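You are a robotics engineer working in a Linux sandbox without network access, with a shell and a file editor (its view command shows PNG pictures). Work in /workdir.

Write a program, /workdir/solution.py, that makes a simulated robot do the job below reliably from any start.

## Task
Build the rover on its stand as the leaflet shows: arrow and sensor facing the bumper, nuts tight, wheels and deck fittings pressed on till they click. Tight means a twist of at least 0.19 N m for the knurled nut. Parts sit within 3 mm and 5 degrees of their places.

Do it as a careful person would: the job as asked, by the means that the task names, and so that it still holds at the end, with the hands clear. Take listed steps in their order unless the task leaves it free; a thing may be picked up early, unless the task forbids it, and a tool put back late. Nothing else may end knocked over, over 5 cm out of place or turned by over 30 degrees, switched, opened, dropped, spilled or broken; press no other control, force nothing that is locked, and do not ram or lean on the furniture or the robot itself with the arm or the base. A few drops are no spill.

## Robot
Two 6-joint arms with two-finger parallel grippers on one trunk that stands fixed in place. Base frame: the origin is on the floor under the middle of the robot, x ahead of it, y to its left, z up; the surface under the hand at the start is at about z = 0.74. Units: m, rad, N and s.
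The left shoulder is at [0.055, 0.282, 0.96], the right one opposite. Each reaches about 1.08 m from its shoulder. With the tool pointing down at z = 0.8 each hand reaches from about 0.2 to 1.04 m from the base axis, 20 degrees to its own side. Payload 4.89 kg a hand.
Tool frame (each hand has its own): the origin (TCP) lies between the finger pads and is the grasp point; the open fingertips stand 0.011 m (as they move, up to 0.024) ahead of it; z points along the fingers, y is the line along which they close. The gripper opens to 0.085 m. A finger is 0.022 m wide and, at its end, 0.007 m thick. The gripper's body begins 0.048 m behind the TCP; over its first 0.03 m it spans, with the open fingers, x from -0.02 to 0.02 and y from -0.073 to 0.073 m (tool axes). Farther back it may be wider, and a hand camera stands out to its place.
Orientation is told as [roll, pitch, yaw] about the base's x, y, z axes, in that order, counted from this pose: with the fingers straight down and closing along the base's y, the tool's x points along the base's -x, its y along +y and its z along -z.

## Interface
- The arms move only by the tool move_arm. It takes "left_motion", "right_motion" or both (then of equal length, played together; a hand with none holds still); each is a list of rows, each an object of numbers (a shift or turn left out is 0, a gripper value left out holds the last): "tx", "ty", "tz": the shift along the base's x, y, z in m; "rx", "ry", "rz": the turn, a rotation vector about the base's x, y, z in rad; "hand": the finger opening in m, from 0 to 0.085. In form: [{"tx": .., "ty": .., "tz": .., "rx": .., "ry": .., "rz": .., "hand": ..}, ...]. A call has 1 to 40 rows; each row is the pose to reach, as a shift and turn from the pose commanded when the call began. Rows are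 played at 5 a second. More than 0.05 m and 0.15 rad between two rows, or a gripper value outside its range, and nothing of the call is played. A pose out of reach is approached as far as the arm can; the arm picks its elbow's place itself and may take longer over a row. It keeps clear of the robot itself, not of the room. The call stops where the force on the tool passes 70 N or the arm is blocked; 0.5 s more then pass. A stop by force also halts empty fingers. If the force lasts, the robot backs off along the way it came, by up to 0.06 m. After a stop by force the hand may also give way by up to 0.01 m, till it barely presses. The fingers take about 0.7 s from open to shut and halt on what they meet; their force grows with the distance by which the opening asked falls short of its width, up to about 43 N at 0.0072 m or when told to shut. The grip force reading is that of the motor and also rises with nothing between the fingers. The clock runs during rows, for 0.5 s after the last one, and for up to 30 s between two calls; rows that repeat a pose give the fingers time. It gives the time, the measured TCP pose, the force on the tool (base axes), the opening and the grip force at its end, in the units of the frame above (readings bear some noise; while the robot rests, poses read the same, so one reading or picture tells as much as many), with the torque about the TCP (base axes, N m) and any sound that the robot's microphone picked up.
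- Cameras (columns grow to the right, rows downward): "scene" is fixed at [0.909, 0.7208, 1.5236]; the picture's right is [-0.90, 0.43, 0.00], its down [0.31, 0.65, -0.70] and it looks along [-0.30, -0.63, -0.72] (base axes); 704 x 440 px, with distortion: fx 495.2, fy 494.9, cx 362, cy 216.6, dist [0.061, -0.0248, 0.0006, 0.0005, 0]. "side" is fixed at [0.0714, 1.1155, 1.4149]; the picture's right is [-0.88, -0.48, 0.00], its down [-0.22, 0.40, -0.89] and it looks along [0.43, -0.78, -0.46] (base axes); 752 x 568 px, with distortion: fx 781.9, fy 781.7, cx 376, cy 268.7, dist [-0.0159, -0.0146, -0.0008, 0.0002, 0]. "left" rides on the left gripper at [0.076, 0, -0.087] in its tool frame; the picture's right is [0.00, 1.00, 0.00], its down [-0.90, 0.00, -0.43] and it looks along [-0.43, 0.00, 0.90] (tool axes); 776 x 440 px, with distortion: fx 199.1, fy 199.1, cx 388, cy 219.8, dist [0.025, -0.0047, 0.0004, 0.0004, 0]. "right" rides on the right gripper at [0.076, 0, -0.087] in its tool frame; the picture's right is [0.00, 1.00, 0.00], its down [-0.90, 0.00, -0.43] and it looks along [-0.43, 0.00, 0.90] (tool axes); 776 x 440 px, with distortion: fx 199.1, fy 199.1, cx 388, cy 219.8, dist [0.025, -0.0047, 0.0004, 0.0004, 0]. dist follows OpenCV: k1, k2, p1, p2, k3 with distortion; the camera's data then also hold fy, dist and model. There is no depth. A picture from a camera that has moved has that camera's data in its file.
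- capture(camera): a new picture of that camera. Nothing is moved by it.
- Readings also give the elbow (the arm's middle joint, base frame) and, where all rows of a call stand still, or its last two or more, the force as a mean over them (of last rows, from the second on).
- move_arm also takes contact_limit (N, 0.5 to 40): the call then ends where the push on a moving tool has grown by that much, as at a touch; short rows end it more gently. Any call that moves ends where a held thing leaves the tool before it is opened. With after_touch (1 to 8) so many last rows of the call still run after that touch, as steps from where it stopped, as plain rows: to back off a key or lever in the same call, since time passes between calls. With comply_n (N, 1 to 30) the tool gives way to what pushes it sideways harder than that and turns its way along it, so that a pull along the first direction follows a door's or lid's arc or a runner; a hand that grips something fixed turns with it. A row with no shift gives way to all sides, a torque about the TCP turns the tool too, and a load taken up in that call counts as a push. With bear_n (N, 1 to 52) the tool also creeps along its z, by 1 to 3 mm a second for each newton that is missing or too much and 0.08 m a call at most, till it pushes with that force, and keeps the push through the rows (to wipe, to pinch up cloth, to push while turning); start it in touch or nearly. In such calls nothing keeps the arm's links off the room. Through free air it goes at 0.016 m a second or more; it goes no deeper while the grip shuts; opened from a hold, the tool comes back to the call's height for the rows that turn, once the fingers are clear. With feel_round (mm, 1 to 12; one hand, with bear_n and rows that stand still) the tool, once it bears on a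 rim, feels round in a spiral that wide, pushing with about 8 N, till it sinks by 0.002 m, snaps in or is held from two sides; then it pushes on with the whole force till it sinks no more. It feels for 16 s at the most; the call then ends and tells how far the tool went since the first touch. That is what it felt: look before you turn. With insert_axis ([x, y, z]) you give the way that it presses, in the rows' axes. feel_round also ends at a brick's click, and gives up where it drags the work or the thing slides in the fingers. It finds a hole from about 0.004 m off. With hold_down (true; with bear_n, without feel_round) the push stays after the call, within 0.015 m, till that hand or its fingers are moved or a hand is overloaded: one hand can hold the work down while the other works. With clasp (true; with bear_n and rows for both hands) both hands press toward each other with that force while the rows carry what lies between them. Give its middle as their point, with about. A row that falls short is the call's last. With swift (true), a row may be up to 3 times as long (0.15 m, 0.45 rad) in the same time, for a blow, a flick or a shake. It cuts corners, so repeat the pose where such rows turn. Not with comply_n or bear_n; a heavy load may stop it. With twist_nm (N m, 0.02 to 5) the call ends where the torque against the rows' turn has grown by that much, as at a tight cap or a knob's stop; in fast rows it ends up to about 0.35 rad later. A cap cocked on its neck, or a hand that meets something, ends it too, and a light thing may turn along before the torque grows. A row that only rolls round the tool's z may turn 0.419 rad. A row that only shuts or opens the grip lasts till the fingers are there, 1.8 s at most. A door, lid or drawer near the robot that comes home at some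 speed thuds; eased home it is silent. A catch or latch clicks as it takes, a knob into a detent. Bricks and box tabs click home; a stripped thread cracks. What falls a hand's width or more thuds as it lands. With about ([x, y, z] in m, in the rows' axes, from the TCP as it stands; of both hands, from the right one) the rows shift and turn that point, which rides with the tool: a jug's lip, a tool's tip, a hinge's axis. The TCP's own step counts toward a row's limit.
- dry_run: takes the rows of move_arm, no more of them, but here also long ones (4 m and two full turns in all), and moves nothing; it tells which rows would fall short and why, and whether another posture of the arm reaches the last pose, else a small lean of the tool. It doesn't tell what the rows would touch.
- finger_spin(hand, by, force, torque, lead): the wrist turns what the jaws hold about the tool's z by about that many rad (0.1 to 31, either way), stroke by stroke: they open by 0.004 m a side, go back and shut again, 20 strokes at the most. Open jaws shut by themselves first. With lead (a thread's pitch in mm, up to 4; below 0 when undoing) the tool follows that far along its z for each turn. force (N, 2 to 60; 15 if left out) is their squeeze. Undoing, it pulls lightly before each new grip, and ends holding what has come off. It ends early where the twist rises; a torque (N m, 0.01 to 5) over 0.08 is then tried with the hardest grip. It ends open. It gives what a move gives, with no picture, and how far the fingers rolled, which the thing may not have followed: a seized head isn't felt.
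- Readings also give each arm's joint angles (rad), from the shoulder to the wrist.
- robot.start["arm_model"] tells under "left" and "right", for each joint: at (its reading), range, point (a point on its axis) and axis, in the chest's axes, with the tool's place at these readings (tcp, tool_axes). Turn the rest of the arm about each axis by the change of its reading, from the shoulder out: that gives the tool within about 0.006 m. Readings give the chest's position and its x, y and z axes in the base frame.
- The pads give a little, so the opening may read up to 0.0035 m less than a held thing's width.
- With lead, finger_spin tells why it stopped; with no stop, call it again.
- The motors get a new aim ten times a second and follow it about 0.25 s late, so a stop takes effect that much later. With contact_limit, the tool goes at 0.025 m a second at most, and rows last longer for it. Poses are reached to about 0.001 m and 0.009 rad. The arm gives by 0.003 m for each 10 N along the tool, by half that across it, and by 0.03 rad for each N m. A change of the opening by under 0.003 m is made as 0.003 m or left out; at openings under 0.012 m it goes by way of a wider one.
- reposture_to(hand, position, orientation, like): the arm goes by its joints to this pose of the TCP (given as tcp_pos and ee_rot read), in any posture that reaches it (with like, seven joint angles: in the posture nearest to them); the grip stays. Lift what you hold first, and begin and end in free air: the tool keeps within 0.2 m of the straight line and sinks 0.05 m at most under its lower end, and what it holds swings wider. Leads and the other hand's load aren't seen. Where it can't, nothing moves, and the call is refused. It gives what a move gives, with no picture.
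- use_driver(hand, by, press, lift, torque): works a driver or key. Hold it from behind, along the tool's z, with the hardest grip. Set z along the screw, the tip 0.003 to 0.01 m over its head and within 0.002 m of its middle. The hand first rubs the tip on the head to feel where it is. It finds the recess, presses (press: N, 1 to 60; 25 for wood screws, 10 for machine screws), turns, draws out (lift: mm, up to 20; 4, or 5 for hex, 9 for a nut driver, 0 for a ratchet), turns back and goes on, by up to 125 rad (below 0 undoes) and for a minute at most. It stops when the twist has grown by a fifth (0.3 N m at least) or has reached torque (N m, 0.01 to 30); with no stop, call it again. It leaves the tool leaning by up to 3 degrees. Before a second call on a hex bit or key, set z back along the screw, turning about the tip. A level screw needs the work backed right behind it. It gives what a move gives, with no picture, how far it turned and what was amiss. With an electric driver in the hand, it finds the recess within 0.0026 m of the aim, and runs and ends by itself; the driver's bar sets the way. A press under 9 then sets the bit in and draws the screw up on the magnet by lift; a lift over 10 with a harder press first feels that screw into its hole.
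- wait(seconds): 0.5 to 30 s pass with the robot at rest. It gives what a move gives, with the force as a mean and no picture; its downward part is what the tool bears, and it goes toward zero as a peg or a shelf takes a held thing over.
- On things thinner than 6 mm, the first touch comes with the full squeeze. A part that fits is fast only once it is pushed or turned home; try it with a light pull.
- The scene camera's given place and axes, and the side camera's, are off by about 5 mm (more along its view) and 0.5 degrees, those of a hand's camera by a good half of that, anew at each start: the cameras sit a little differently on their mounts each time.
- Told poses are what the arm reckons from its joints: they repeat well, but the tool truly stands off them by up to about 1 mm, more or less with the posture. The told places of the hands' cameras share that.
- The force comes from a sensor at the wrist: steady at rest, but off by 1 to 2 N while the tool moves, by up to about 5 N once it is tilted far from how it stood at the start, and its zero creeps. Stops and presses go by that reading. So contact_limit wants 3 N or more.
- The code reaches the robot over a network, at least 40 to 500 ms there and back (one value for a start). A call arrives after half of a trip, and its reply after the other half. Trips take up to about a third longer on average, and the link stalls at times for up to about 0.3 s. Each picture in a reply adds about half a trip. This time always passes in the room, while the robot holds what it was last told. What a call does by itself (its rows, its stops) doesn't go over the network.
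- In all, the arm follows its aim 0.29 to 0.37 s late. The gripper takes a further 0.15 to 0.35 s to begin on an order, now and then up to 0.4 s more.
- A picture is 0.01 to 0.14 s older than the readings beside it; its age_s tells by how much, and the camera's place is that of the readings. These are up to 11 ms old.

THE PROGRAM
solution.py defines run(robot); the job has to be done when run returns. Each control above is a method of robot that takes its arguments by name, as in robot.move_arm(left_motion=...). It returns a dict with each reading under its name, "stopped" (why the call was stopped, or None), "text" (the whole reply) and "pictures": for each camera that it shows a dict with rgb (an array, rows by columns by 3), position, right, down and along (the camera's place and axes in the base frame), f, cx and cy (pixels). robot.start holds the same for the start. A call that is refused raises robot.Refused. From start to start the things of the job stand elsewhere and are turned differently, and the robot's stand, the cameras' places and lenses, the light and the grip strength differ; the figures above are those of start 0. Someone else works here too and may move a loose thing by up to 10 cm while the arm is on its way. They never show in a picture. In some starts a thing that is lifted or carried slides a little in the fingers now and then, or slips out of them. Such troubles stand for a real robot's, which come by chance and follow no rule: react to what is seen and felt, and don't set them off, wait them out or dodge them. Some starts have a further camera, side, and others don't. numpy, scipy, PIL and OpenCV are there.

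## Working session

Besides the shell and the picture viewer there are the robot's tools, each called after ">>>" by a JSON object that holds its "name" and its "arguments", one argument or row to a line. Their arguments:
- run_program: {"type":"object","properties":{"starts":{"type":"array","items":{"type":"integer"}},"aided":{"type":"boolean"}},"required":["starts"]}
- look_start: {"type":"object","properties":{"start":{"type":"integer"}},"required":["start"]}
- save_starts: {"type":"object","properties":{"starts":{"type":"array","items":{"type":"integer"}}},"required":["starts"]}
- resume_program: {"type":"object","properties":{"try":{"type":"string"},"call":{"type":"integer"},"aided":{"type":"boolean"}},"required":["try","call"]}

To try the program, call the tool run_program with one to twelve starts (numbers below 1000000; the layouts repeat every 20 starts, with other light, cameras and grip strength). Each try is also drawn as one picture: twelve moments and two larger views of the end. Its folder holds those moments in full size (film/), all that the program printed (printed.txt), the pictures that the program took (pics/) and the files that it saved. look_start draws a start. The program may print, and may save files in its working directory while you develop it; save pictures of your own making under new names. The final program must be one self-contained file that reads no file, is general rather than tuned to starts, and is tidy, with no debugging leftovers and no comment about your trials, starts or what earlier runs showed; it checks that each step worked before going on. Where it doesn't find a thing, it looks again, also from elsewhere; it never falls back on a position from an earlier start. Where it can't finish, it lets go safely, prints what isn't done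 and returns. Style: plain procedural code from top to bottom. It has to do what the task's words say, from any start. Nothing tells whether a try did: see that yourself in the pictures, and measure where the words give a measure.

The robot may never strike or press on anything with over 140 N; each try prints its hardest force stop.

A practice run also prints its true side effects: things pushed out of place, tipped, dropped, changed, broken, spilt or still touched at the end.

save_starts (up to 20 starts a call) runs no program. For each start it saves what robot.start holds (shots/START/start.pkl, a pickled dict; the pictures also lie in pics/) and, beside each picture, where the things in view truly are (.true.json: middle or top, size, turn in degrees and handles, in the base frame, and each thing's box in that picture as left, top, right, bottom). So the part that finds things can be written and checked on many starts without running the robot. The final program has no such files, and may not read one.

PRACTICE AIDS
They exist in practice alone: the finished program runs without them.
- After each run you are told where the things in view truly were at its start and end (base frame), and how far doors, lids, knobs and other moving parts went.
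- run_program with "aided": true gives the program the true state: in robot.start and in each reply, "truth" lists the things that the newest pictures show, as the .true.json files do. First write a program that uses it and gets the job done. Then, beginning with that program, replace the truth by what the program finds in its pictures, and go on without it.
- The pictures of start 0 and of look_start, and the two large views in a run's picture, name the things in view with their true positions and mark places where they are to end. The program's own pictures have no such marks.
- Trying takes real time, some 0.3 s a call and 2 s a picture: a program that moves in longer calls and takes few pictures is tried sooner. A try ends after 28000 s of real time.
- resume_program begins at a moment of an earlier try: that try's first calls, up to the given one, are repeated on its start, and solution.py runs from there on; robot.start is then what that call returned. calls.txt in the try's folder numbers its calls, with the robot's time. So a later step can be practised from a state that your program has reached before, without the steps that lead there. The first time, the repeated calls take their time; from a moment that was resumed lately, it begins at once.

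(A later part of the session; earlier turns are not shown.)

```bash
cd /workdir; cat src/d_pictures.py src/e_fit.py src/f_find.py
```

```text
# ---------------------------------------------------------------- pictures

def likeness_table():
    """For each of 64 x 64 x 64 colours, how well it goes with each material (log odds; 0 at the best)."""
    red, green, blue = np.log(np.mgrid[2:256:4, 2:256:4, 2:256:4] + 16.0)
    brightness, densities = (red + green + blue) / 3, []
    for *curves, spread in COLOURS.values():
        share, redness, yellowness = (np.interp(brightness, SHADES, curve) for curve in curves)
        off = ((100 * (red - green) - redness) / spread[0]) ** 2 + ((100 * (green - blue) - yellowness) / spread[1]) ** 2
        densities.append(0.0003 + (share + 0.1) / np.prod(spread) / (1 + off / 6) ** 4)
    return np.float32(np.log(np.stack(densities, -1) / np.max(densities, 0)[..., None]))


LIKENESS = likeness_table()


def colour_likeness(rgb):
    cell = np.clip(rgb / 4, 0, 63).astype(int)
    return LIKENESS[cell[..., 0], cell[..., 1], cell[..., 2]]


def colours_at(view, pixels):
    """The picture's colours at a grid of pixels, with the camera's colour cast taken out."""
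    return cv2.remap(view["image"], np.float32(pixels), None, cv2.INTER_CUBIC) * view["balance"]


def project(view, points):
    """Pixels of points that are given in the camera's axes."""
    lens = view["lens"]
    k1, k2, p1, p2 = lens.get("dist", (0, 0, 0, 0))[:4]
    depth = np.maximum(points[..., 2], 1e-3)
    x, y = points[..., 0] / depth, points[..., 1] / depth
    square = np.minimum(x * x + y * y, 6)
    bulge = 1 + square * (k1 + k2 * square)
    return np.stack([lens["cx"] + lens["f"] * (x * bulge + 2 * p1 * x * y + p2 * (square + 2 * x * x)),
                     lens["cy"] + lens.get("fy", lens["f"]) * (y * bulge + 2 * p2 * x * y + p1 * (square + 2 * y * y))], -1)


def in_picture(view, points):
    pixels = project(view, points)
    return (points[..., 2] > 0.03) & (pixels > 6).all(-1) & (pixels < np.array(view["image"].shape[1::-1]) - 7).all(-1)


def camera_pose(job, view):
    arm = job[view["hand"]]
    return shifted(view["told"] @ arm["mount"], arm["shift"])


def tool_pose(job, view):
    return shifted(view["told"] @ inverse(CAMERA_MOUNT), job[view["hand"]]["shift"])


def own_gripper(job, view):
    return {"shape": gripper_shape(view["opening"], whole=False), "pose": tool_pose(job, view)}


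def make_view(job, hand, picture):
    axes = Rotation.from_matrix(np.array([picture["right"], picture["down"], picture["along"]]).T).as_matrix()
    return {"hand": hand, "told": pose(picture["position"], axes), "opening": read_opening(job, hand),
            "lens": picture, "balance": job[hand]["balance"],
            "image": cv2.GaussianBlur(np.float32(picture["rgb"]), (0, 0), 0.6)}


def balance_colours(job, hand, views):
    """Set a camera's colour balance by the bench, which fills most of the space in front of the robot."""
    bench = np.stack(np.mgrid[0.4:0.85:0.01, -0.35:0.45:0.01, TABLE:TABLE + 1], -1).reshape(-1, 3)
    colours = []
    for view in views:
        points = apply(inverse(camera_pose(job, view)), bench)
        columns, rows = project(view, points[in_picture(view, points) & (points[:, 1] < 0)]).astype(int).T
        colours.append(view["image"][rows, columns])
    red, green, blue = np.vstack(colours).T + 1
    wood = (red > green) & (green > blue) & (red < 2.5 * blue) & (green > np.median(green))
    job[hand]["balance"][:] = WOOD / np.median([red[wood], green[wood], blue[wood]], axis=1)


# ---------------------------------------------------------------- fitting a shape to the edges in pictures

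def without(things, *left_out):
    return [thing for thing in things if not any(thing is other for other in left_out)]


def nearest_hit(things, origin, ways):
    """Where rays from one point first meet any of the things, and the colour they meet there."""
    reach, colour = np.full(len(ways), np.inf), np.full(len(ways), FLOOR)
    directions = unit(ways)
    for thing in things:
        shape, local = thing["shape"], inverse(thing["pose"])
        out = apply(thing["pose"], shape["centre"]) - origin
        near = np.flatnonzero(out @ out - np.maximum(directions @ out, 0) ** 2 < shape["radius"] ** 2)
        if len(near):
            hit, solids = cast(shape, apply(local, origin), ways[near] @ local[:3, :3].T)
            first = hit < reach[near]
            reach[near[first]], colour[near[first]] = hit[first], shape["colours"][solids[first]]
    return reach, colour


def visible_edges(job, thing, view, others):
    """The edge points of a thing that a view should show, with the colours on their two sides."""
    shape, camera = thing["shape"], camera_pose(job, view)
    eye = apply(inverse(thing["pose"]), camera[:3, 3])
    facing = (shape["normals"] @ eye > shape["offsets"])[shape["edge faces"]]
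    chosen = np.flatnonzero(np.where(shape["edge smooth"], facing[:, 0] != facing[:, 1], facing.any(1)))
    chosen = chosen[in_picture(view, apply(inverse(camera) @ thing["pose"], shape["edge points"][chosen]))]
    rays = shape["edge points"][chosen] - eye
    aside = unit(np.cross(rays, shape["edge ways"][chosen])) * 0.25 * MM
    rays = np.vstack([rays + aside, rays - aside])
    reach, solids = cast(shape, eye, rays)
    other_reach, other_colour = nearest_hit(others + [own_gripper(job, view)], camera[:3, 3],
                                            rays @ thing["pose"][:3, :3].T)
    colours = np.where(reach < other_reach + 0.01, shape["colours"][solids], other_colour).reshape(2, -1)
    own = (np.isfinite(reach) & (solids == np.tile(shape["edge solid"][chosen], 2))).reshape(2, -1)
    clear = own.any(0) & (np.minimum(reach, other_reach).reshape(2, -1).min(0) > 0.975)
    return {"chosen": chosen[clear], "colours": colours[:, clear], "own": own[:, clear]}


def edge_errors(job, thing, view, edges, reach):
    """Look across each edge for its image, up to reach pixels away.

    Returns the points, their errors in pixels, how these change as the points move, and their weights.
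    """
    shape, to_camera = thing["shape"], inverse(camera_pose(job, view))
    points = apply(thing["pose"], shape["edge points"][edges["chosen"]])
    ways = shape["edge ways"][edges["chosen"]] @ thing["pose"][:3, :3].T
    pixels = project(view, apply(to_camera, points))
    slopes = np.stack([project(view, apply(to_camera, points + axis * 1e-5)) - pixels for axis in (X, Y, Z)], -1) / 1e-5
    along = np.einsum("nij,nj->ni", slopes, ways)
    stretch = np.linalg.norm(along, axis=1) * shape["spacing"]
    along = unit(along)
    across = np.c_[along[:, 1], -along[:, 0]]
    side = np.cross(points - inverse(to_camera)[:3, 3], ways)
    across *= np.sign(np.einsum("ni,nij,nj->n", across, slopes, side))[:, None]

    offsets = np.arange(-reach - 2, reach + 2.01, 0.25)
    line = pixels[:, None] + across[:, None] * offsets[:, None]
    profile = sum(colours_at(view, line + along[:, None] * shift) for shift in (-0.7, 0, 0.7)) / 3
    contrast = np.linalg.norm(profile[:, 10:-4] - profile[:, 4:-10], axis=2)
    low, middle, high = contrast[:, :-2], contrast[:, 1:-1], contrast[:, 2:]
    likeness = colour_likeness(profile)
    rows = np.arange(len(points))
    first, second = (likeness[rows, :, colours] for colours in edges["colours"])
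    after, before = np.s_[:, 16:], np.s_[:, :-16]
    differ = edges["colours"][0] != edges["colours"][1]
    agreement = np.where(differ[:, None], (first - second)[after] - (first - second)[before] - 2,
                         np.minimum(first[after], first[before]) + 2)
    agreement = 1 / (1 + np.exp(-np.clip(agreement, -20, 20)))
    strength = np.clip((middle - 6) / 20, 0, 1) * agreement * ((middle >= low) & (middle >= high))
    best = (strength * middle ** 0.5 * np.exp(-(offsets[8:-8] / reach) ** 2)).argmax(1)
    low, middle, high = low[rows, best], middle[rows, best], high[rows, best]
    errors = offsets[8:-8][best] + 0.25 * np.clip((low - high) / (2 * (low - 2 * middle + high) - 1e-9), -1, 1)
    worth = np.minimum(stretch / 2, 1) * np.where(differ, 1, 0.5 if reach < 2.5 else 0.05)
    return {"points": points, "errors": errors, "slopes": np.einsum("ni,nij->nj", across, slopes),
            "weights": worth * strength[rows, best] / (1 + (2.5 * errors / reach) ** 2) ** 2,
            "expected": worth * differ, "found": strength[rows, best] * np.exp(-errors ** 2 / 2)}


def pose_slopes(terms, about):
    return np.c_[terms["slopes"], np.cross(terms["points"] - about, terms["slopes"])]


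def firmness(leeway, axes=np.eye(3)):
    """How firmly a pose is known, from how far it may be off along and about three axes."""
    scale = np.kron(np.eye(2), axes.T) / np.array(leeway)[:, None]
    return scale.T @ scale


def fit_edges(job, things, firm, views, others, reaches=(3, 2, 1.5), hand=None):
    """Move things onto their edges in the views, and with them the camera of a hand if one is named.

    firm gives the firmness of each thing and then of the camera. Returns the share of each outline that was found.
    """
    prior = block_diag(*firm)
    moved = np.zeros(len(prior))
    for reach in reaches:
        seen = [(number, view, visible_edges(job, thing, view, without(things, thing) + others))
                for number, thing in enumerate(things) for view in views]
        for _ in range(2):
            matrix, vector, found, expected = prior.copy(), -prior @ moved, np.zeros(len(things)), np.full(len(things), 3.0)
            for number, view, edges in seen:
                if len(edges["chosen"]):
                    terms, camera = edge_errors(job, things[number], view, edges, reach), camera_pose(job, view)
                    slopes = np.zeros((len(terms["errors"]), len(prior)))
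                    slopes[:, 6 * number:6 * number + 6] = pose_slopes(terms, things[number]["pose"][:3, 3])
                    if view["hand"] == hand:
                        slopes[:, -6:] = -pose_slopes(terms, camera[:3, 3]) @ np.kron(np.eye(2), camera[:3, :3])
                    matrix += slopes.T @ (slopes * terms["weights"][:, None])
                    vector += slopes.T @ (terms["errors"] * terms["weights"])
                    found[number] += terms["found"] @ terms["expected"]
                    expected[number] += terms["expected"].sum()
            steps = np.linalg.solve(matrix, vector).reshape(-1, 6)
            moved += steps.ravel()
            for thing, step in zip(things, steps):
                thing["pose"] = nudged(thing["pose"], step)
            if hand:
                job[hand]["mount"] = job[hand]["mount"] @ pose(steps[-1, :3], steps[-1, 3:])
    return found / expected


def fit_camera(job, hand, things, views):
    """Find how a hand's camera really sits, from its views of things at rest out of many directions."""
    firm = [firmness([0.01] * 3 + [0.1] * 3)] * (len(things) + 1)
    fit_edges(job, things, firm, [view for view in views if view["hand"] == hand], [], (6, 5, 3, 2, 1.5), hand)


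# ---------------------------------------------------------------- finding things

# What to look for: the telling colour, the width of its patch, the sides that may be up, the least match that counts.
ANY_SIDE = [Z, -Z, X, -X, Y, -Y]
LOOKS = {
    "chassis": ("red", 0.1, [Z], 0.65),
    "rover": ("red", 0.1, [Z], 0.65),
    "leaflet": ("white", 0.15, [Z], 0.4),
    "bin": ("blue", 0.15, [Z], 0.4),
    "deck": ("white", 0.05, [Z], 0.8),
    "motor": ("yellow", 0.02, [Z, Y], 0.6),
    "wheel": ("black", 0.03, [Z, Y, -Y], 0.6),
    "battery": ("blue", 0.03, [Z, X, Y], 0.7),
    "sensor": ("teal", 0.02, ANY_SIDE, 0.55),
    "board": ("green", 0.03, ANY_SIDE, 0.55),
    "beacon": ("orange", 0.016, [Z, X, X + Z], 0.6),
    "nut": ("brass", 0.02, [Z, -Z, X, X + Z], 0.6),
    "antenna": ("black", 0.008, [Z, X], 0.45),
}
STANDING = ("chassis", "rover", "leaflet", "bin")


def make_thing(kind, at):
    return {"kind": kind, "shape": SHAPES[kind], "pose": at}


def centre_of(thing):
    return apply(thing["pose"], thing["shape"]["centre"])


def views_of(job, views, thing, count):
    """The views that show a thing best: near ones with much of it in sight, from differing directions."""
    skin, options = thing["shape"]["skin"], []
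    points = apply(thing["pose"], skin[::len(skin) // 30 + 1])
    for view in views:
        camera = camera_pose(job, view)
        rays = points - camera[:3, 3]
        shown = in_picture(view, rays @ camera[:3, :3]) & (nearest_hit([own_gripper(job, view)], camera[:3, 3], rays)[0] > 1)
        if shown.mean() > 0.3:
            options.append((view, rays.mean(0), shown.mean() ** 3))
    chosen = []
    while options and len(chosen) < count:
        merits = [min([angle(ray, other[1]) + 0.1 for other in chosen] + [0.6]) * share / (ray @ ray)
                  for _, ray, share in options]
        chosen.append(options.pop(int(np.argmax(merits))))
    return [view for view, _, _ in chosen]


def make_patch(job, view, centre, radius, others):
    """A small picture round a point: what each material gains there over what is known to lie behind."""
    camera = camera_pose(job, view)
    out = centre - camera[:3, 3]
    right = unit(np.cross(camera[:3, 1], out))
    frame = pose(camera[:3, 3], np.c_[right, np.cross(unit(out), right), unit(out)])
    half = min(radius / length(out), 1.2)
    size = int(np.clip(2.4 * half * view["lens"]["f"], 24, 96))
    steps = ((np.arange(size) + 0.5) / size * 2 - 1) * half
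    rays = np.stack([*np.meshgrid(steps, steps), np.ones((size, size))], -1) @ frame[:3, :3].T
    likeness = colour_likeness(colours_at(view, project(view, rays @ camera[:3, :3]))).reshape(size * size, -1)
    depth, known = nearest_hit(others + [own_gripper(job, view)], camera[:3, 3], rays.reshape(-1, 3))
    expected = np.maximum(likeness[np.arange(len(known)), known], likeness[:, FLOOR])
    depth[~in_picture(view, rays.reshape(-1, 3) @ camera[:3, :3])] = 0
    return {"from base": inverse(frame), "scale": size / half / 2, "size": size, "depth": depth,
            "gain": np.clip(likeness - np.maximum(expected, -4)[:, None], -3, 3) / 3}


def colour_match(shape, poses, patches):
    """For each pose, how well the colours in the patches bear it out: 1 at the best, below 0 for not at all."""
    stride = len(shape["skin"]) // 400 + 1
    skin, normals, colours = (shape[key][::stride] for key in ("skin", "skin normals", "skin colours"))
    total = np.zeros(len(poses))
    for patch in patches:
        seen = np.float32(patch["from base"] @ poses)
        points = seen[:, :3, :3] @ np.float32(skin.T) + seen[:, :3, 3:]
        facing = np.float32(unit(-np.einsum("nij,ni->nj", seen[:, :3, :3], seen[:, :3, 3]))) @ np.float32(normals.T)
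        cell = points[:, :2] * (patch["scale"] / points[:, 2:]) + patch["size"] / 2
        cell = np.clip(cell, 0, patch["size"] - 1).astype(np.int32)
        cell = cell[:, 1] * patch["size"] + cell[:, 0]
        shown = (facing > 0) & (points[:, 2] < patch["depth"][cell] + 4 * MM)
        total += (patch["gain"][cell, colours] * facing * shown).sum(1)
    sunk = np.maximum(TABLE - 3 * MM - (poses[:, 2, :3] @ skin.T).min(1) - poses[:, 2, 3], 0)
    return total * 4 / len(skin) / max(len(patches), 1) - sunk / 0.03


def resting(kind, centre, up, yaw):
    """The pose of a thing with its middle at a point and one of its own directions pointing up."""
    level = Rotation.from_rotvec(unit(np.cross(up, Z) + 1e-9 * X) * angle(up, Z))
    turn = (Rotation.from_rotvec(Z * yaw) * level).as_matrix()
    return pose(centre - turn @ SHAPES[kind]["centre"], turn)


def set_on_table(kind, at):
    return shifted(at, Z * (TABLE - apply(at, SHAPES[kind]["corners"])[:, 2].min()))


def climb(job, shape, poses, patches, spread, rounds, axes=np.eye(3)):
    """Improve poses by random trials that spread along and about the axes; each round keeps so many of them."""
    scores = colour_match(shape, poses, patches)
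    for number, count in enumerate(rounds):
        poses, tries = poses[np.argsort(-scores)[:count]], min(400 // count, 50)
        trials = np.repeat(poses, tries, 0)
        steps = job["random"].normal(size=(len(trials), 6)) * spread * 0.12 ** (number / (len(rounds) - 1))
        steps[::tries] = 0
        centres = trials[:, :3, :3] @ shape["centre"] + trials[:, :3, 3] + steps[:, :3] @ axes.T
        trials[:, :3, :3] = Rotation.from_rotvec(steps[:, 3:] @ axes.T).as_matrix() @ trials[:, :3, :3]
        trials[:, :3, 3] = centres - trials[:, :3, :3] @ shape["centre"]
        scores = colour_match(shape, trials, patches).reshape(-1, tries)
        poses, scores = trials[np.arange(len(poses)) * tries + scores.argmax(1)], scores.max(1)
    return poses[np.argsort(-scores)]


def refined(job, thing, views, others, patches, leeway, axes=np.eye(3)):
    """A thing fitted to its edges, with its "match" to the views: about 1 for a good one."""
    fit = dict(thing)
    outline, = fit_edges(job, [fit], [firmness(leeway, axes)], views, others)
    return dict(fit, match=outline + colour_match(fit["shape"], fit["pose"][None], patches)[0] / 2)


def patches_round(job, thing, views, others):
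    return [make_patch(job, view, centre_of(thing), 1.3 * thing["shape"]["radius"] + 0.015, others) for view in views]


def best_fit(job, guess, views, others):
    """The best fit of a thing near a guessed pose, whichever way it lies."""
    kind, shape, centre = guess["kind"], guess["shape"], centre_of(guess)
    views = views_of(job, views, guess, 5)
    patches = patches_round(job, guess, views, others)
    stride, tip = 2.5 * MM + 0.08 * shape["radius"], 0.05 if kind == "deck" else 0.25
    spread, leeway = np.array([stride, stride, stride, tip, tip, 0.2]), [0.005] * 3 + [0.3] * 3
    if kind in STANDING:
        spread[2:5], leeway = 0, [0.01, 0.01, 0.001, 0.002, 0.002, 0.2]
    yaws = np.linspace(-0.4, 0.4, 9) if kind == "leaflet" else np.arange(24) * np.pi / 12
    poses = [resting(kind, centre + job["random"].normal(size=3) * spread[:3] / 2, up, yaw)
             for up in LOOKS[kind][2] for yaw in yaws]
    poses = climb(job, shape, np.array(poses), patches, spread, (40, 24, 14, 9, 6, 4, 3, 3, 2))
    starts = [guess["pose"]] if "match" in guess else []
    least = max(0.12, 0.6 * colour_match(shape, poses, patches)[0])
    if least > 0.12:
        half_turns = [turn_about(shape["centre"], axis * np.pi) for axis in (X, Y, Z)]
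        turned = [at for at in poses[0] @ half_turns if kind != "leaflet" and (at[2, 2] > 0 or tip > 0.1 and spread[2])]
        turned = [climb(job, shape, at[None], patches, spread / 2, (1,) * 6)[0] for at in turned]
        starts += [at for at in [*poses, *turned] if colour_match(shape, at[None], patches)[0] > least]
    if kind == "battery":
        starts = [at if at[2, 2] > 0 else at @ pose(turn=Y * np.pi) for at in starts]
    fits = [refined(job, dict(guess, pose=at), views, others, patches, leeway) for at in starts]
    return max(fits, key=lambda fit: fit["match"] - 0.08 * (kind == "nut" and fit["pose"][2, 2] < -0.5),
               default=dict(guess, match=0))


def is_found(fit):
    return fit["match"] > LOOKS[fit["kind"]][3]


def colour_map(job, views, colour, grid):
    """For each point of a grid, the share of the views that show this colour there."""
    total, count = np.zeros(grid.shape[:2]), np.full(grid.shape[:2], 1.0)
    for view in views:
        points = apply(inverse(camera_pose(job, view)), grid)
        weight = (in_picture(view, points) & (points[..., 1] < 0.07 * points[..., 2])) / (points ** 2).sum(-1)
        likeness = colour_likeness(colours_at(view, project(view, points)))
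        own = likeness[..., list(COLOURS).index(colour)]
        total += weight * np.clip((own - likeness[..., FLOOR]) / 3, 0, 1) * np.exp(own / 2)
        count += weight
    return total / count


def level_grid(middle, half, height, pitch):
    x, y = np.meshgrid(np.arange(-half[0], half[0], pitch), np.arange(-half[1], half[1], pitch), indexing="ij")
    return np.stack([middle[0] + x, middle[1] + y, np.full(x.shape, TABLE + height)], -1)


def likely_spots(job, kind, views, others, middle, half):
    """Points in an area where a patch of the kind's colour and size lies, the likeliest first."""
    colour, width = LOOKS[kind][:2]
    pitch, spots = max(3 * MM, width / 10), []
    standing_height = centre_of(make_thing(kind, set_on_table(kind, np.eye(4))))[2] - TABLE
    for height in (standing_height,) if kind in STANDING else (0.018, 0.042, 0.068):
        grid = level_grid(middle, half, height, pitch)
        share = colour_map(job, views, colour, grid)
        merit = gaussian_filter(share, 0.3 * width / pitch) - gaussian_filter(share, width / pitch)
        peaks = (merit == maximum_filter(merit, int(1.5 * width / pitch))) & (merit > 0.03)
        peaks[peaks] = gaps(others, grid[peaks]) > 2 * MM
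        spots += zip(merit[peaks], grid[peaks])
    chosen = []
    for _, point in sorted(spots, key=lambda spot: -spot[0]):
        if all(length(point - other) > 0.03 for other in chosen):
            chosen.append(point)
    return chosen


def find(job, kind, views, others, middle, half, count=1):
    """Up to count things of a kind in an area, besides the others that are known; the surest first."""
    found, misses, apart = [], 0, max(0.7 * SHAPES[kind]["radius"], 0.02)

    def is_new(point):
        return all(length((point - centre_of(thing))[:2]) > apart for thing in found)

    for spot in filter(is_new, likely_spots(job, kind, views, others, middle, half)):
        fit = best_fit(job, make_thing(kind, resting(kind, spot, Z, 0)), views, others)
        if is_found(fit) and is_new(centre_of(fit)):
            found.append(fit)
        else:
            misses += 1
        if misses > count + 3 or sum(thing["match"] > LOOKS[kind][3] + 0.25 for thing in found) >= count:
            break
    return sorted(found, key=lambda thing: -thing["match"])[:count]
```

```bash
cd /workdir; cat src/g_room.py src/h_survey.py
```

```text
# ---------------------------------------------------------------- keeping clear

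def gaps(things, points, reach=0.03):
    """How far each point is from the table and from those things that are within reach of it."""
    gap = points[:, 2] - TABLE
    low, high = points.min(0, initial=9) - reach, points.max(0, initial=-9) + reach
    for thing in things:
        corners = thing["shape"]["corners"]
        placed = apply(thing["pose"], corners)
        if (placed.max(0) > low).all() and (placed.min(0) < high).all():
            local = apply(inverse(thing["pose"]), points)
            near = np.flatnonzero(((local > corners.min(0) - reach) & (local < corners.max(0) + reach)).all(1))
            gap[near] = np.minimum(gap[near], depths(thing["shape"], local[near]).min(1))
    return gap


def thinned(points, spacing):
    return points[np.unique(np.floor(points / spacing), axis=0, return_index=True)[1]]


def gripper_points(opening):
    """Points on the gripper, close together on the fingers, and the room that each of them asks for."""
    shape = gripper_shape(opening)
    if "probes" not in shape:
        points = np.vstack([shape["corners"], shape["edge points"], shape["skin"]])
        points = points[depths(shape, points).min(1) > -0.5 * MM]
        points = np.vstack([thinned(points[points[:, 2] > -0.02], 3.5 * MM), thinned(points[points[:, 2] <= -0.02], 0.01)])
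        shape["probes"] = points, np.clip(0.15 * (-0.01 - points[:, 2]), 0, 6 * MM)
    return shape["probes"]


def clearance(things, tools, opening, load=np.zeros((0, 3)), reach=0.012):
    """The room left round the gripper and the points of its load, for each of the tool's poses."""
    points, margins = gripper_points(opening)
    points, margins = np.vstack([points, load]), np.r_[margins, np.zeros(len(load))]
    return np.array([min((gaps(things, apply(tool, points), reach) - margins).min(), reach) for tool in tools])


def surroundings(job, hand):
    """All that a hand can meet or see: the things at rest, the other gripper and what that one holds."""
    arm = job[OTHER[hand]]
    things = job["things"] + [{"shape": gripper_shape(read_opening(job, OTHER[hand])), "pose": arm["aim"]}]
    if arm["held"]:
        arm["held"]["pose"] = arm["aim"] @ arm["grip"]
        things.append(arm["held"])
    return things


def link_points(model, joints):
    """Points along the forearm and the wrist."""
    corners = arm_frames(model, np.array(joints))[0][3:6]
    return np.vstack([np.linspace(start, end, 8) for start, end in zip(corners, corners[1:])])


def can_reach(job, hand, tool, other_joints):
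    """Whether the arm reaches a pose with its forearm and wrist clear of the things and of the other arm."""
    joints = joints_at(job, hand, tool)
    if joints is None:
        return False
    links, other_links = link_points(job[hand]["model"], joints), link_points(job[OTHER[hand]]["model"], other_joints)
    return gaps(job["things"], links, 0.08).min() > 0.07 and np.linalg.norm(links[:, None] - other_links, axis=2).min() > 0.18


def raised(job, hand, tool, height):
    """A pose lifted to a height at least, and drawn toward the shoulder if it is out of reach there."""
    if tool[2, 3] >= height:
        return tool
    lifted = shifted(tool, Z * (height - tool[2, 3]))
    inward = unit((job[hand]["model"]["point"][0] - tool[:3, 3]) * (1, 1, 0))
    options = (shifted(lifted, inward * back) for back in np.arange(0, 0.12, 0.015))
    return next((option for option in options if joints_at(job, hand, option) is not None), lifted)


def travel(job, hand, goal, opening=None):
    """Go to a pose over the things: up, across and down. Returns whether the tool got there."""
    arm, things = job[hand], surroundings(job, hand)
    load = apply(arm["grip"], thinned(arm["held"]["shape"]["skin"], 5 * MM)) if arm["held"] else np.zeros((0, 3))
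    width, routes = max(opening or 0, read_opening(job, hand)), []
    for height in min(arm["aim"][2, 3], goal[2, 3]) + np.arange(0, 0.2, 0.02):
        stops = [raised(job, hand, tool, height) for tool in (arm["aim"], goal)]
        crossing = [stops[0]] + way_between(arm["model"], *stops, 0.02)
        routes.append((clearance(things, crossing, width, load, 0.03).min(), stops))
        if routes[-1][0] > 0.018:
            break
    up, across = max(routes, key=lambda route: route[0])[1]
    if up is not arm["aim"] and not move(job, hand, up):
        return False
    return move(job, hand, across, opening) and (across is goal or move(job, hand, goal, stride=0.03))


def parking_pose(job, hand):
    middle = centre_of(job["chassis"])[1] if job["chassis"] else 0
    return upright((0.45, middle + HANDS[hand] * 0.37, 1.0))


def park(job, hand):
    """Take a hand out of the other one's way."""
    goal = parking_pose(job, hand)
    return length(step_between(job[hand]["aim"], goal)) < 0.02 or travel(job, hand, goal)


# ---------------------------------------------------------------- looking

# Stances for looking: spin toward the other hand's side, lean, aside and height, as in viewpoint().
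FROM_ABOVE = list(product((-0.7, 0, 0.7), (0, 0.5), (-0.75, 0, 0.75), (0.18,)))
FROM_THE_SIDE = list(product((0.4, 0.8, 1.2, 1.6, 2.0), (0.8, 1.0), (0,), (0.13,)))


def take_view(job, hand):
    picture = call(job, "capture", camera=hand)["pictures"][hand]
    view, arm = make_view(job, hand, picture), job[hand]
    arm["offsets"].append(read_tool(job, hand)[:3, 3] - (view["told"] @ inverse(CAMERA_MOUNT))[:3, 3])
    arm["shift"] = np.mean(arm["offsets"][:15], axis=0)
    return view


def viewpoint(job, hand, point, spin, lean, aside, height):
    """A clear tool pose whose camera sees a point from a height or a little more, or None.

    lean tips the fingers away from the camera; aside puts the point that far to the side of the picture.
    """
    tool = upright((0, 0, 0), spin, lean * np.array([np.sin(spin), -np.cos(spin), 0]))
    ray = tool[:3, :3] @ (-0.12, aside, 1)
    for rise in (0, 0.025, 0.05):
        goal = shifted(tool, point + ray * (height + rise) / ray[2] - apply(tool, CAMERA_MOUNT[:3, 3]))
        if clearance(surroundings(job, hand), [goal], OPEN, reach=0.03)[0] > 0.019:
            return goal if can_reach(job, hand, goal, job["reply"][OTHER[hand] + "_joint angles"]) else None
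    return None


def views_from(job, hand, goals):
    return [take_view(job, hand) for goal in goals if goal is not None and travel(job, hand, goal, OPEN)]


def look_round(job, hand, thing, count, stances=FROM_ABOVE, rays=()):
    """Take close views of a thing from directions that differ from one another and from the given rays."""
    others, centre, options, rays, views = without(surroundings(job, hand), thing), centre_of(thing), [], list(rays), []
    skin = apply(thing["pose"], thinned(thing["shape"]["skin"], 0.3 * thing["shape"]["radius"]))
    for spin, lean, aside, height in stances:
        goal = viewpoint(job, hand, centre, -HANDS[hand] * spin, lean, aside, height)
        if goal is not None:
            eye = apply(goal, CAMERA_MOUNT[:3, 3])
            options.append((goal, centre - eye, (nearest_hit(others, eye, skin - eye)[0] < 0.97).mean()))
    while options and len(views) < count:
        merits = [min([angle(ray, other) for other in rays] + [1.1]) + min(angle(ray, -Z), 0.6) / 2 - 1.5 * hidden
                  - 2 * length(ray) - 0.15 * length(step_between(job[hand]["aim"], goal)) for goal, ray, hidden in options]
        goal, ray, _ = options.pop(int(np.argmax(merits)))
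        rays.append(ray)
        views += views_from(job, hand, [goal])
    return views


def look_over(job, hand, middle, height=0.26):
    """Take views that cover about 0.4 m by 0.5 m of the bench round a point."""
    spots = [(-0.08, -0.1, 0), (0.08, -0.1, 0.3), (0.08, 0.1, 0.3), (-0.08, 0.1, 0)]
    return views_from(job, hand, [viewpoint(job, hand, np.array([middle[0] + ahead, middle[1] + HANDS[hand] * out, TABLE]),
                                            0, lean, 0, height) for ahead, out, lean in spots])


# ---------------------------------------------------------------- knowing where everything is

PART_COUNTS = {"deck": 1, "motor": 4, "wheel": 4, "battery": 1, "sensor": 1, "board": 1, "beacon": 1, "nut": 2, "antenna": 1}
ANTENNA_SOCKET = pose(np.array([-125.5, 135.6, 9.4]) * MM)
TRAY_TOP = TABLE + 8.7 * MM
BENCH_HALF = (0.32, 0.58)


def hand_for(job, point):
    return "left" if point[1] > centre_of(job["chassis"])[1] else "right"


def mounted_parts(job):
    return [step["part"] for step in job["steps"] if step["part"]]


def loose_parts(job, *kinds):
    return [thing for thing in without(job["things"], *mounted_parts(job)) if thing["kind"] in (kinds or PART_COUNTS)]


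def find_chassis(job):
    """Look over the bench from high up, and from farther out if that is not enough. Returns the views."""
    views = []
    for ahead, spin in ((0.52, 0), (0.66, 0.5), (0.42, -0.5)):
        for hand, side in HANDS.items():
            views += views_from(job, hand, [upright((ahead + more, side * out, 1.07), side * spin, -Y * lean)
                                            for more, out, lean in ((0, 0.14, 0), (0.08, 0.14, 0.3), (0, 0.36, 0))])
            balance_colours(job, hand, [view for view in views if view["hand"] == hand])
        job["things"] = find(job, "chassis", views, [], (0.7, 0), (0.35, 0.5))
        if job["things"]:
            job["chassis"] = job["things"][0]
            break
    return views


def find_furniture(job, views):
    """Find what the arms must keep clear of: the leaflet, the bin and the walls by it."""
    for kind, hand, offset, half in (("leaflet", "left", (0.3, 0, 0), (0.15, 0.25)), ("bin", "right", (0.2, -0.5, 0), (0.25, 0.25))):
        middle = centre_of(job["chassis"]) + offset
        for height in (0.33, 0.38):
            views = views + views_from(job, hand, [viewpoint(job, hand, middle, HANDS[hand] * spin, 0.6, 0, height)
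                                                   for spin in ((-0.6, -0.1) if hand == "left" else (0.1, 0.6))])
            found = find(job, kind, views, job["things"], middle, half)
            if found:
                walls = [make_thing("walls", pose(found[0]["pose"][:3, 3]))] if kind == "bin" else []
                job["things"] += found + walls
                break
        park(job, hand)


def fit_cameras(job, views):
    for hand in HANDS:
        near = [part for part in loose_parts(job) if hand_for(job, centre_of(part)) == hand]
        fit_camera(job, hand, [job["chassis"]] + near, views)


def add_trays(job):
    """Each tray is known by the two motors or the two wheels that stand side by side on it."""
    for hand, side in HANDS.items():
        for kind, inset in (("motor", 0), ("wheel", 0.0855)):
            pair = sorted((part["pose"][:3, 3] for part in loose_parts(job, kind) if hand_for(job, centre_of(part)) == hand),
                          key=lambda point: side * point[0])
            if len(pair) == 2 and abs(length(pair[1] - pair[0]) - 0.0855) < 0.005:
                across = unit((pair[1] - pair[0]) * (1, 1, 0))
                axes = np.c_[across, np.cross(Z, across), Z]
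                at = (pair[0] + pair[1]) / 2 - axes[:, 1] * inset
                job["things"].append(make_thing(hand + " tray", pose((at[0], at[1], TRAY_TOP), axes)))
                break


def add_parts(job, views, kinds):
    for kind in kinds:
        missing = PART_COUNTS[kind] - len(loose_parts(job, kind))
        if missing:
            job["things"] += find(job, kind, views, job["things"], centre_of(job["chassis"]), BENCH_HALF, missing)


def survey(job):
    """Find the chassis, the furniture and the parts, and how the hands' cameras sit."""
    high_views = find_chassis(job)
    if not job["chassis"]:
        return False
    find_furniture(job, high_views)
    middle, views = centre_of(job["chassis"]), []
    for hand, side in HANDS.items():
        stances = ((-1.5, 0), (-1, 0.55), (0, 0), (0, 0.55), (1, 0.55), (1.5, 0))
        own = views_from(job, hand, [viewpoint(job, hand, middle, side * spin, lean, 0, 0.2) for spin, lean in stances])
        job["chassis"].update(best_fit(job, job["chassis"], own, []))
        fit_camera(job, hand, [job["chassis"]], own)
        views += own + look_over(job, hand, middle + (0.06, side * 0.3, 0))
        park(job, hand)
    for _ in range(2):
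        add_parts(job, views + high_views, ("deck", "motor", "wheel"))
        fit_cameras(job, views)
    add_trays(job)
    for tray in loose_parts(job, "right tray"):
        antenna = best_fit(job, dict(make_thing("antenna", tray["pose"] @ ANTENNA_SOCKET), match=0), views, job["things"])
        job["things"] += [antenna] if is_found(antenna) else []
    add_parts(job, views + high_views, PART_COUNTS)
    return True


def whole_rover(job):
    """The chassis and the parts on it as one thing, and a list of them."""
    pieces, to_chassis = [job["chassis"]] + mounted_parts(job), inverse(job["chassis"]["pose"])
    SHAPES["rover"] = make_shape([placed(part, to_chassis @ piece["pose"])
                                  for piece in pieces for part in piece["shape"]["solids"]], 4)
    return make_thing("rover", job["chassis"]["pose"]), pieces


def carry_along(job, rover, pieces):
    motion = rover["pose"] @ inverse(job["chassis"]["pose"])
    for piece in pieces:
        piece["pose"] = nudged(motion @ piece["pose"], np.zeros(6))


def follow_rover(job, views, extras=(), helper=None):
    """Bring the rover's pose up to date, as its stand may slide. Returns whether the views bear it out.

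    Views from both hands agree only to about a millimetre; so the camera of a helper is moved to suit.
    """
    rover, pieces = whole_rover(job)
    firm = [firmness((3 * MM, 3 * MM, MM, 0.002, 0.002, 0.03))] + [firmness([MM] * 3 + [0.001] * 3)] * bool(helper)
    outline, = fit_edges(job, [rover], firm, views, without(job["things"], *pieces) + list(extras), (5, 3, 1.5), helper)
    if outline > 0.35:
        carry_along(job, rover, pieces)
    return outline > 0.35


def find_rover(job, hand):
    """Look for the rover where its stand has moved too far to follow."""
    views = look_over(job, hand, centre_of(job["chassis"]))
    rover, pieces = whole_rover(job)
    others = without(surroundings(job, hand), *pieces)
    for rover in find(job, "rover", views, others, centre_of(rover), (0.2, 0.2)):
        carry_along(job, rover, pieces)
    park(job, hand)


def refit(job, thing, views, thorough=True):
    """Fit a known thing to new views. Returns whether it is still about there."""
    others, views = without(job["things"], thing), views_of(job, views, thing, 5)
    if thorough:
        fit = best_fit(job, thing, views, others)
    else:
        fit = refined(job, thing, views, others, patches_round(job, thing, views, others), [0.002] * 3 + [0.1] * 3)
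    if is_found(fit):
        thing.update(fit)
    return is_found(fit)


def seems_gone(job, thing, views):
    """Whether the views show bare bench where a thing should be."""
    patches = patches_round(job, thing, views, without(job["things"], thing))
    return colour_match(thing["shape"], thing["pose"][None], patches)[0] < -0.05


def search(job, kind, middle):
    """Look for one more part of a kind round a point of the bench, and add it to the known things."""
    hand = hand_for(job, middle)
    park(job, OTHER[hand])
    for part in find(job, kind, look_over(job, hand, middle), job["things"], middle, (0.2, 0.25), 2):
        if refit(job, part, look_round(job, hand, part, 3)):
            job["things"].append(part)
            return


def examine(job, hand, part):
    """Look closely at a loose part and its neighbours. Returns the views, or none if it is no longer there."""
    park(job, OTHER[hand])
    views = look_round(job, hand, part, 3)
    for other in without(loose_parts(job), part):
        if length(centre_of(other) - centre_of(part)) < 0.14 and not refit(job, other, views, thorough=False):
            if seems_gone(job, other, views) and not refit(job, other, views):
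                job["things"] = without(job["things"], other)
                job["things"] += find(job, other["kind"], views, job["things"], centre_of(other), (0.13, 0.13))
    if refit(job, part, views):
        return views
    job["things"] = without(job["things"], part)
    search(job, part["kind"], centre_of(part))
    return []


def locate(job, kind, seat):
    """The loose part of a kind that lies nearest to a seat; if none is known, the bench is searched for one."""
    for (ahead, out), side in product(((0.06, 0.3), (0, 0.01), (-0.2, 0.25), (0.1, 0.38)), (-1, 1)):
        if not loose_parts(job, kind):
            search(job, kind, centre_of(job["chassis"]) + (ahead, side * out, 0))
    return min(loose_parts(job, kind), key=lambda part: length(centre_of(part) - seat[:3, 3]), default=None)
```

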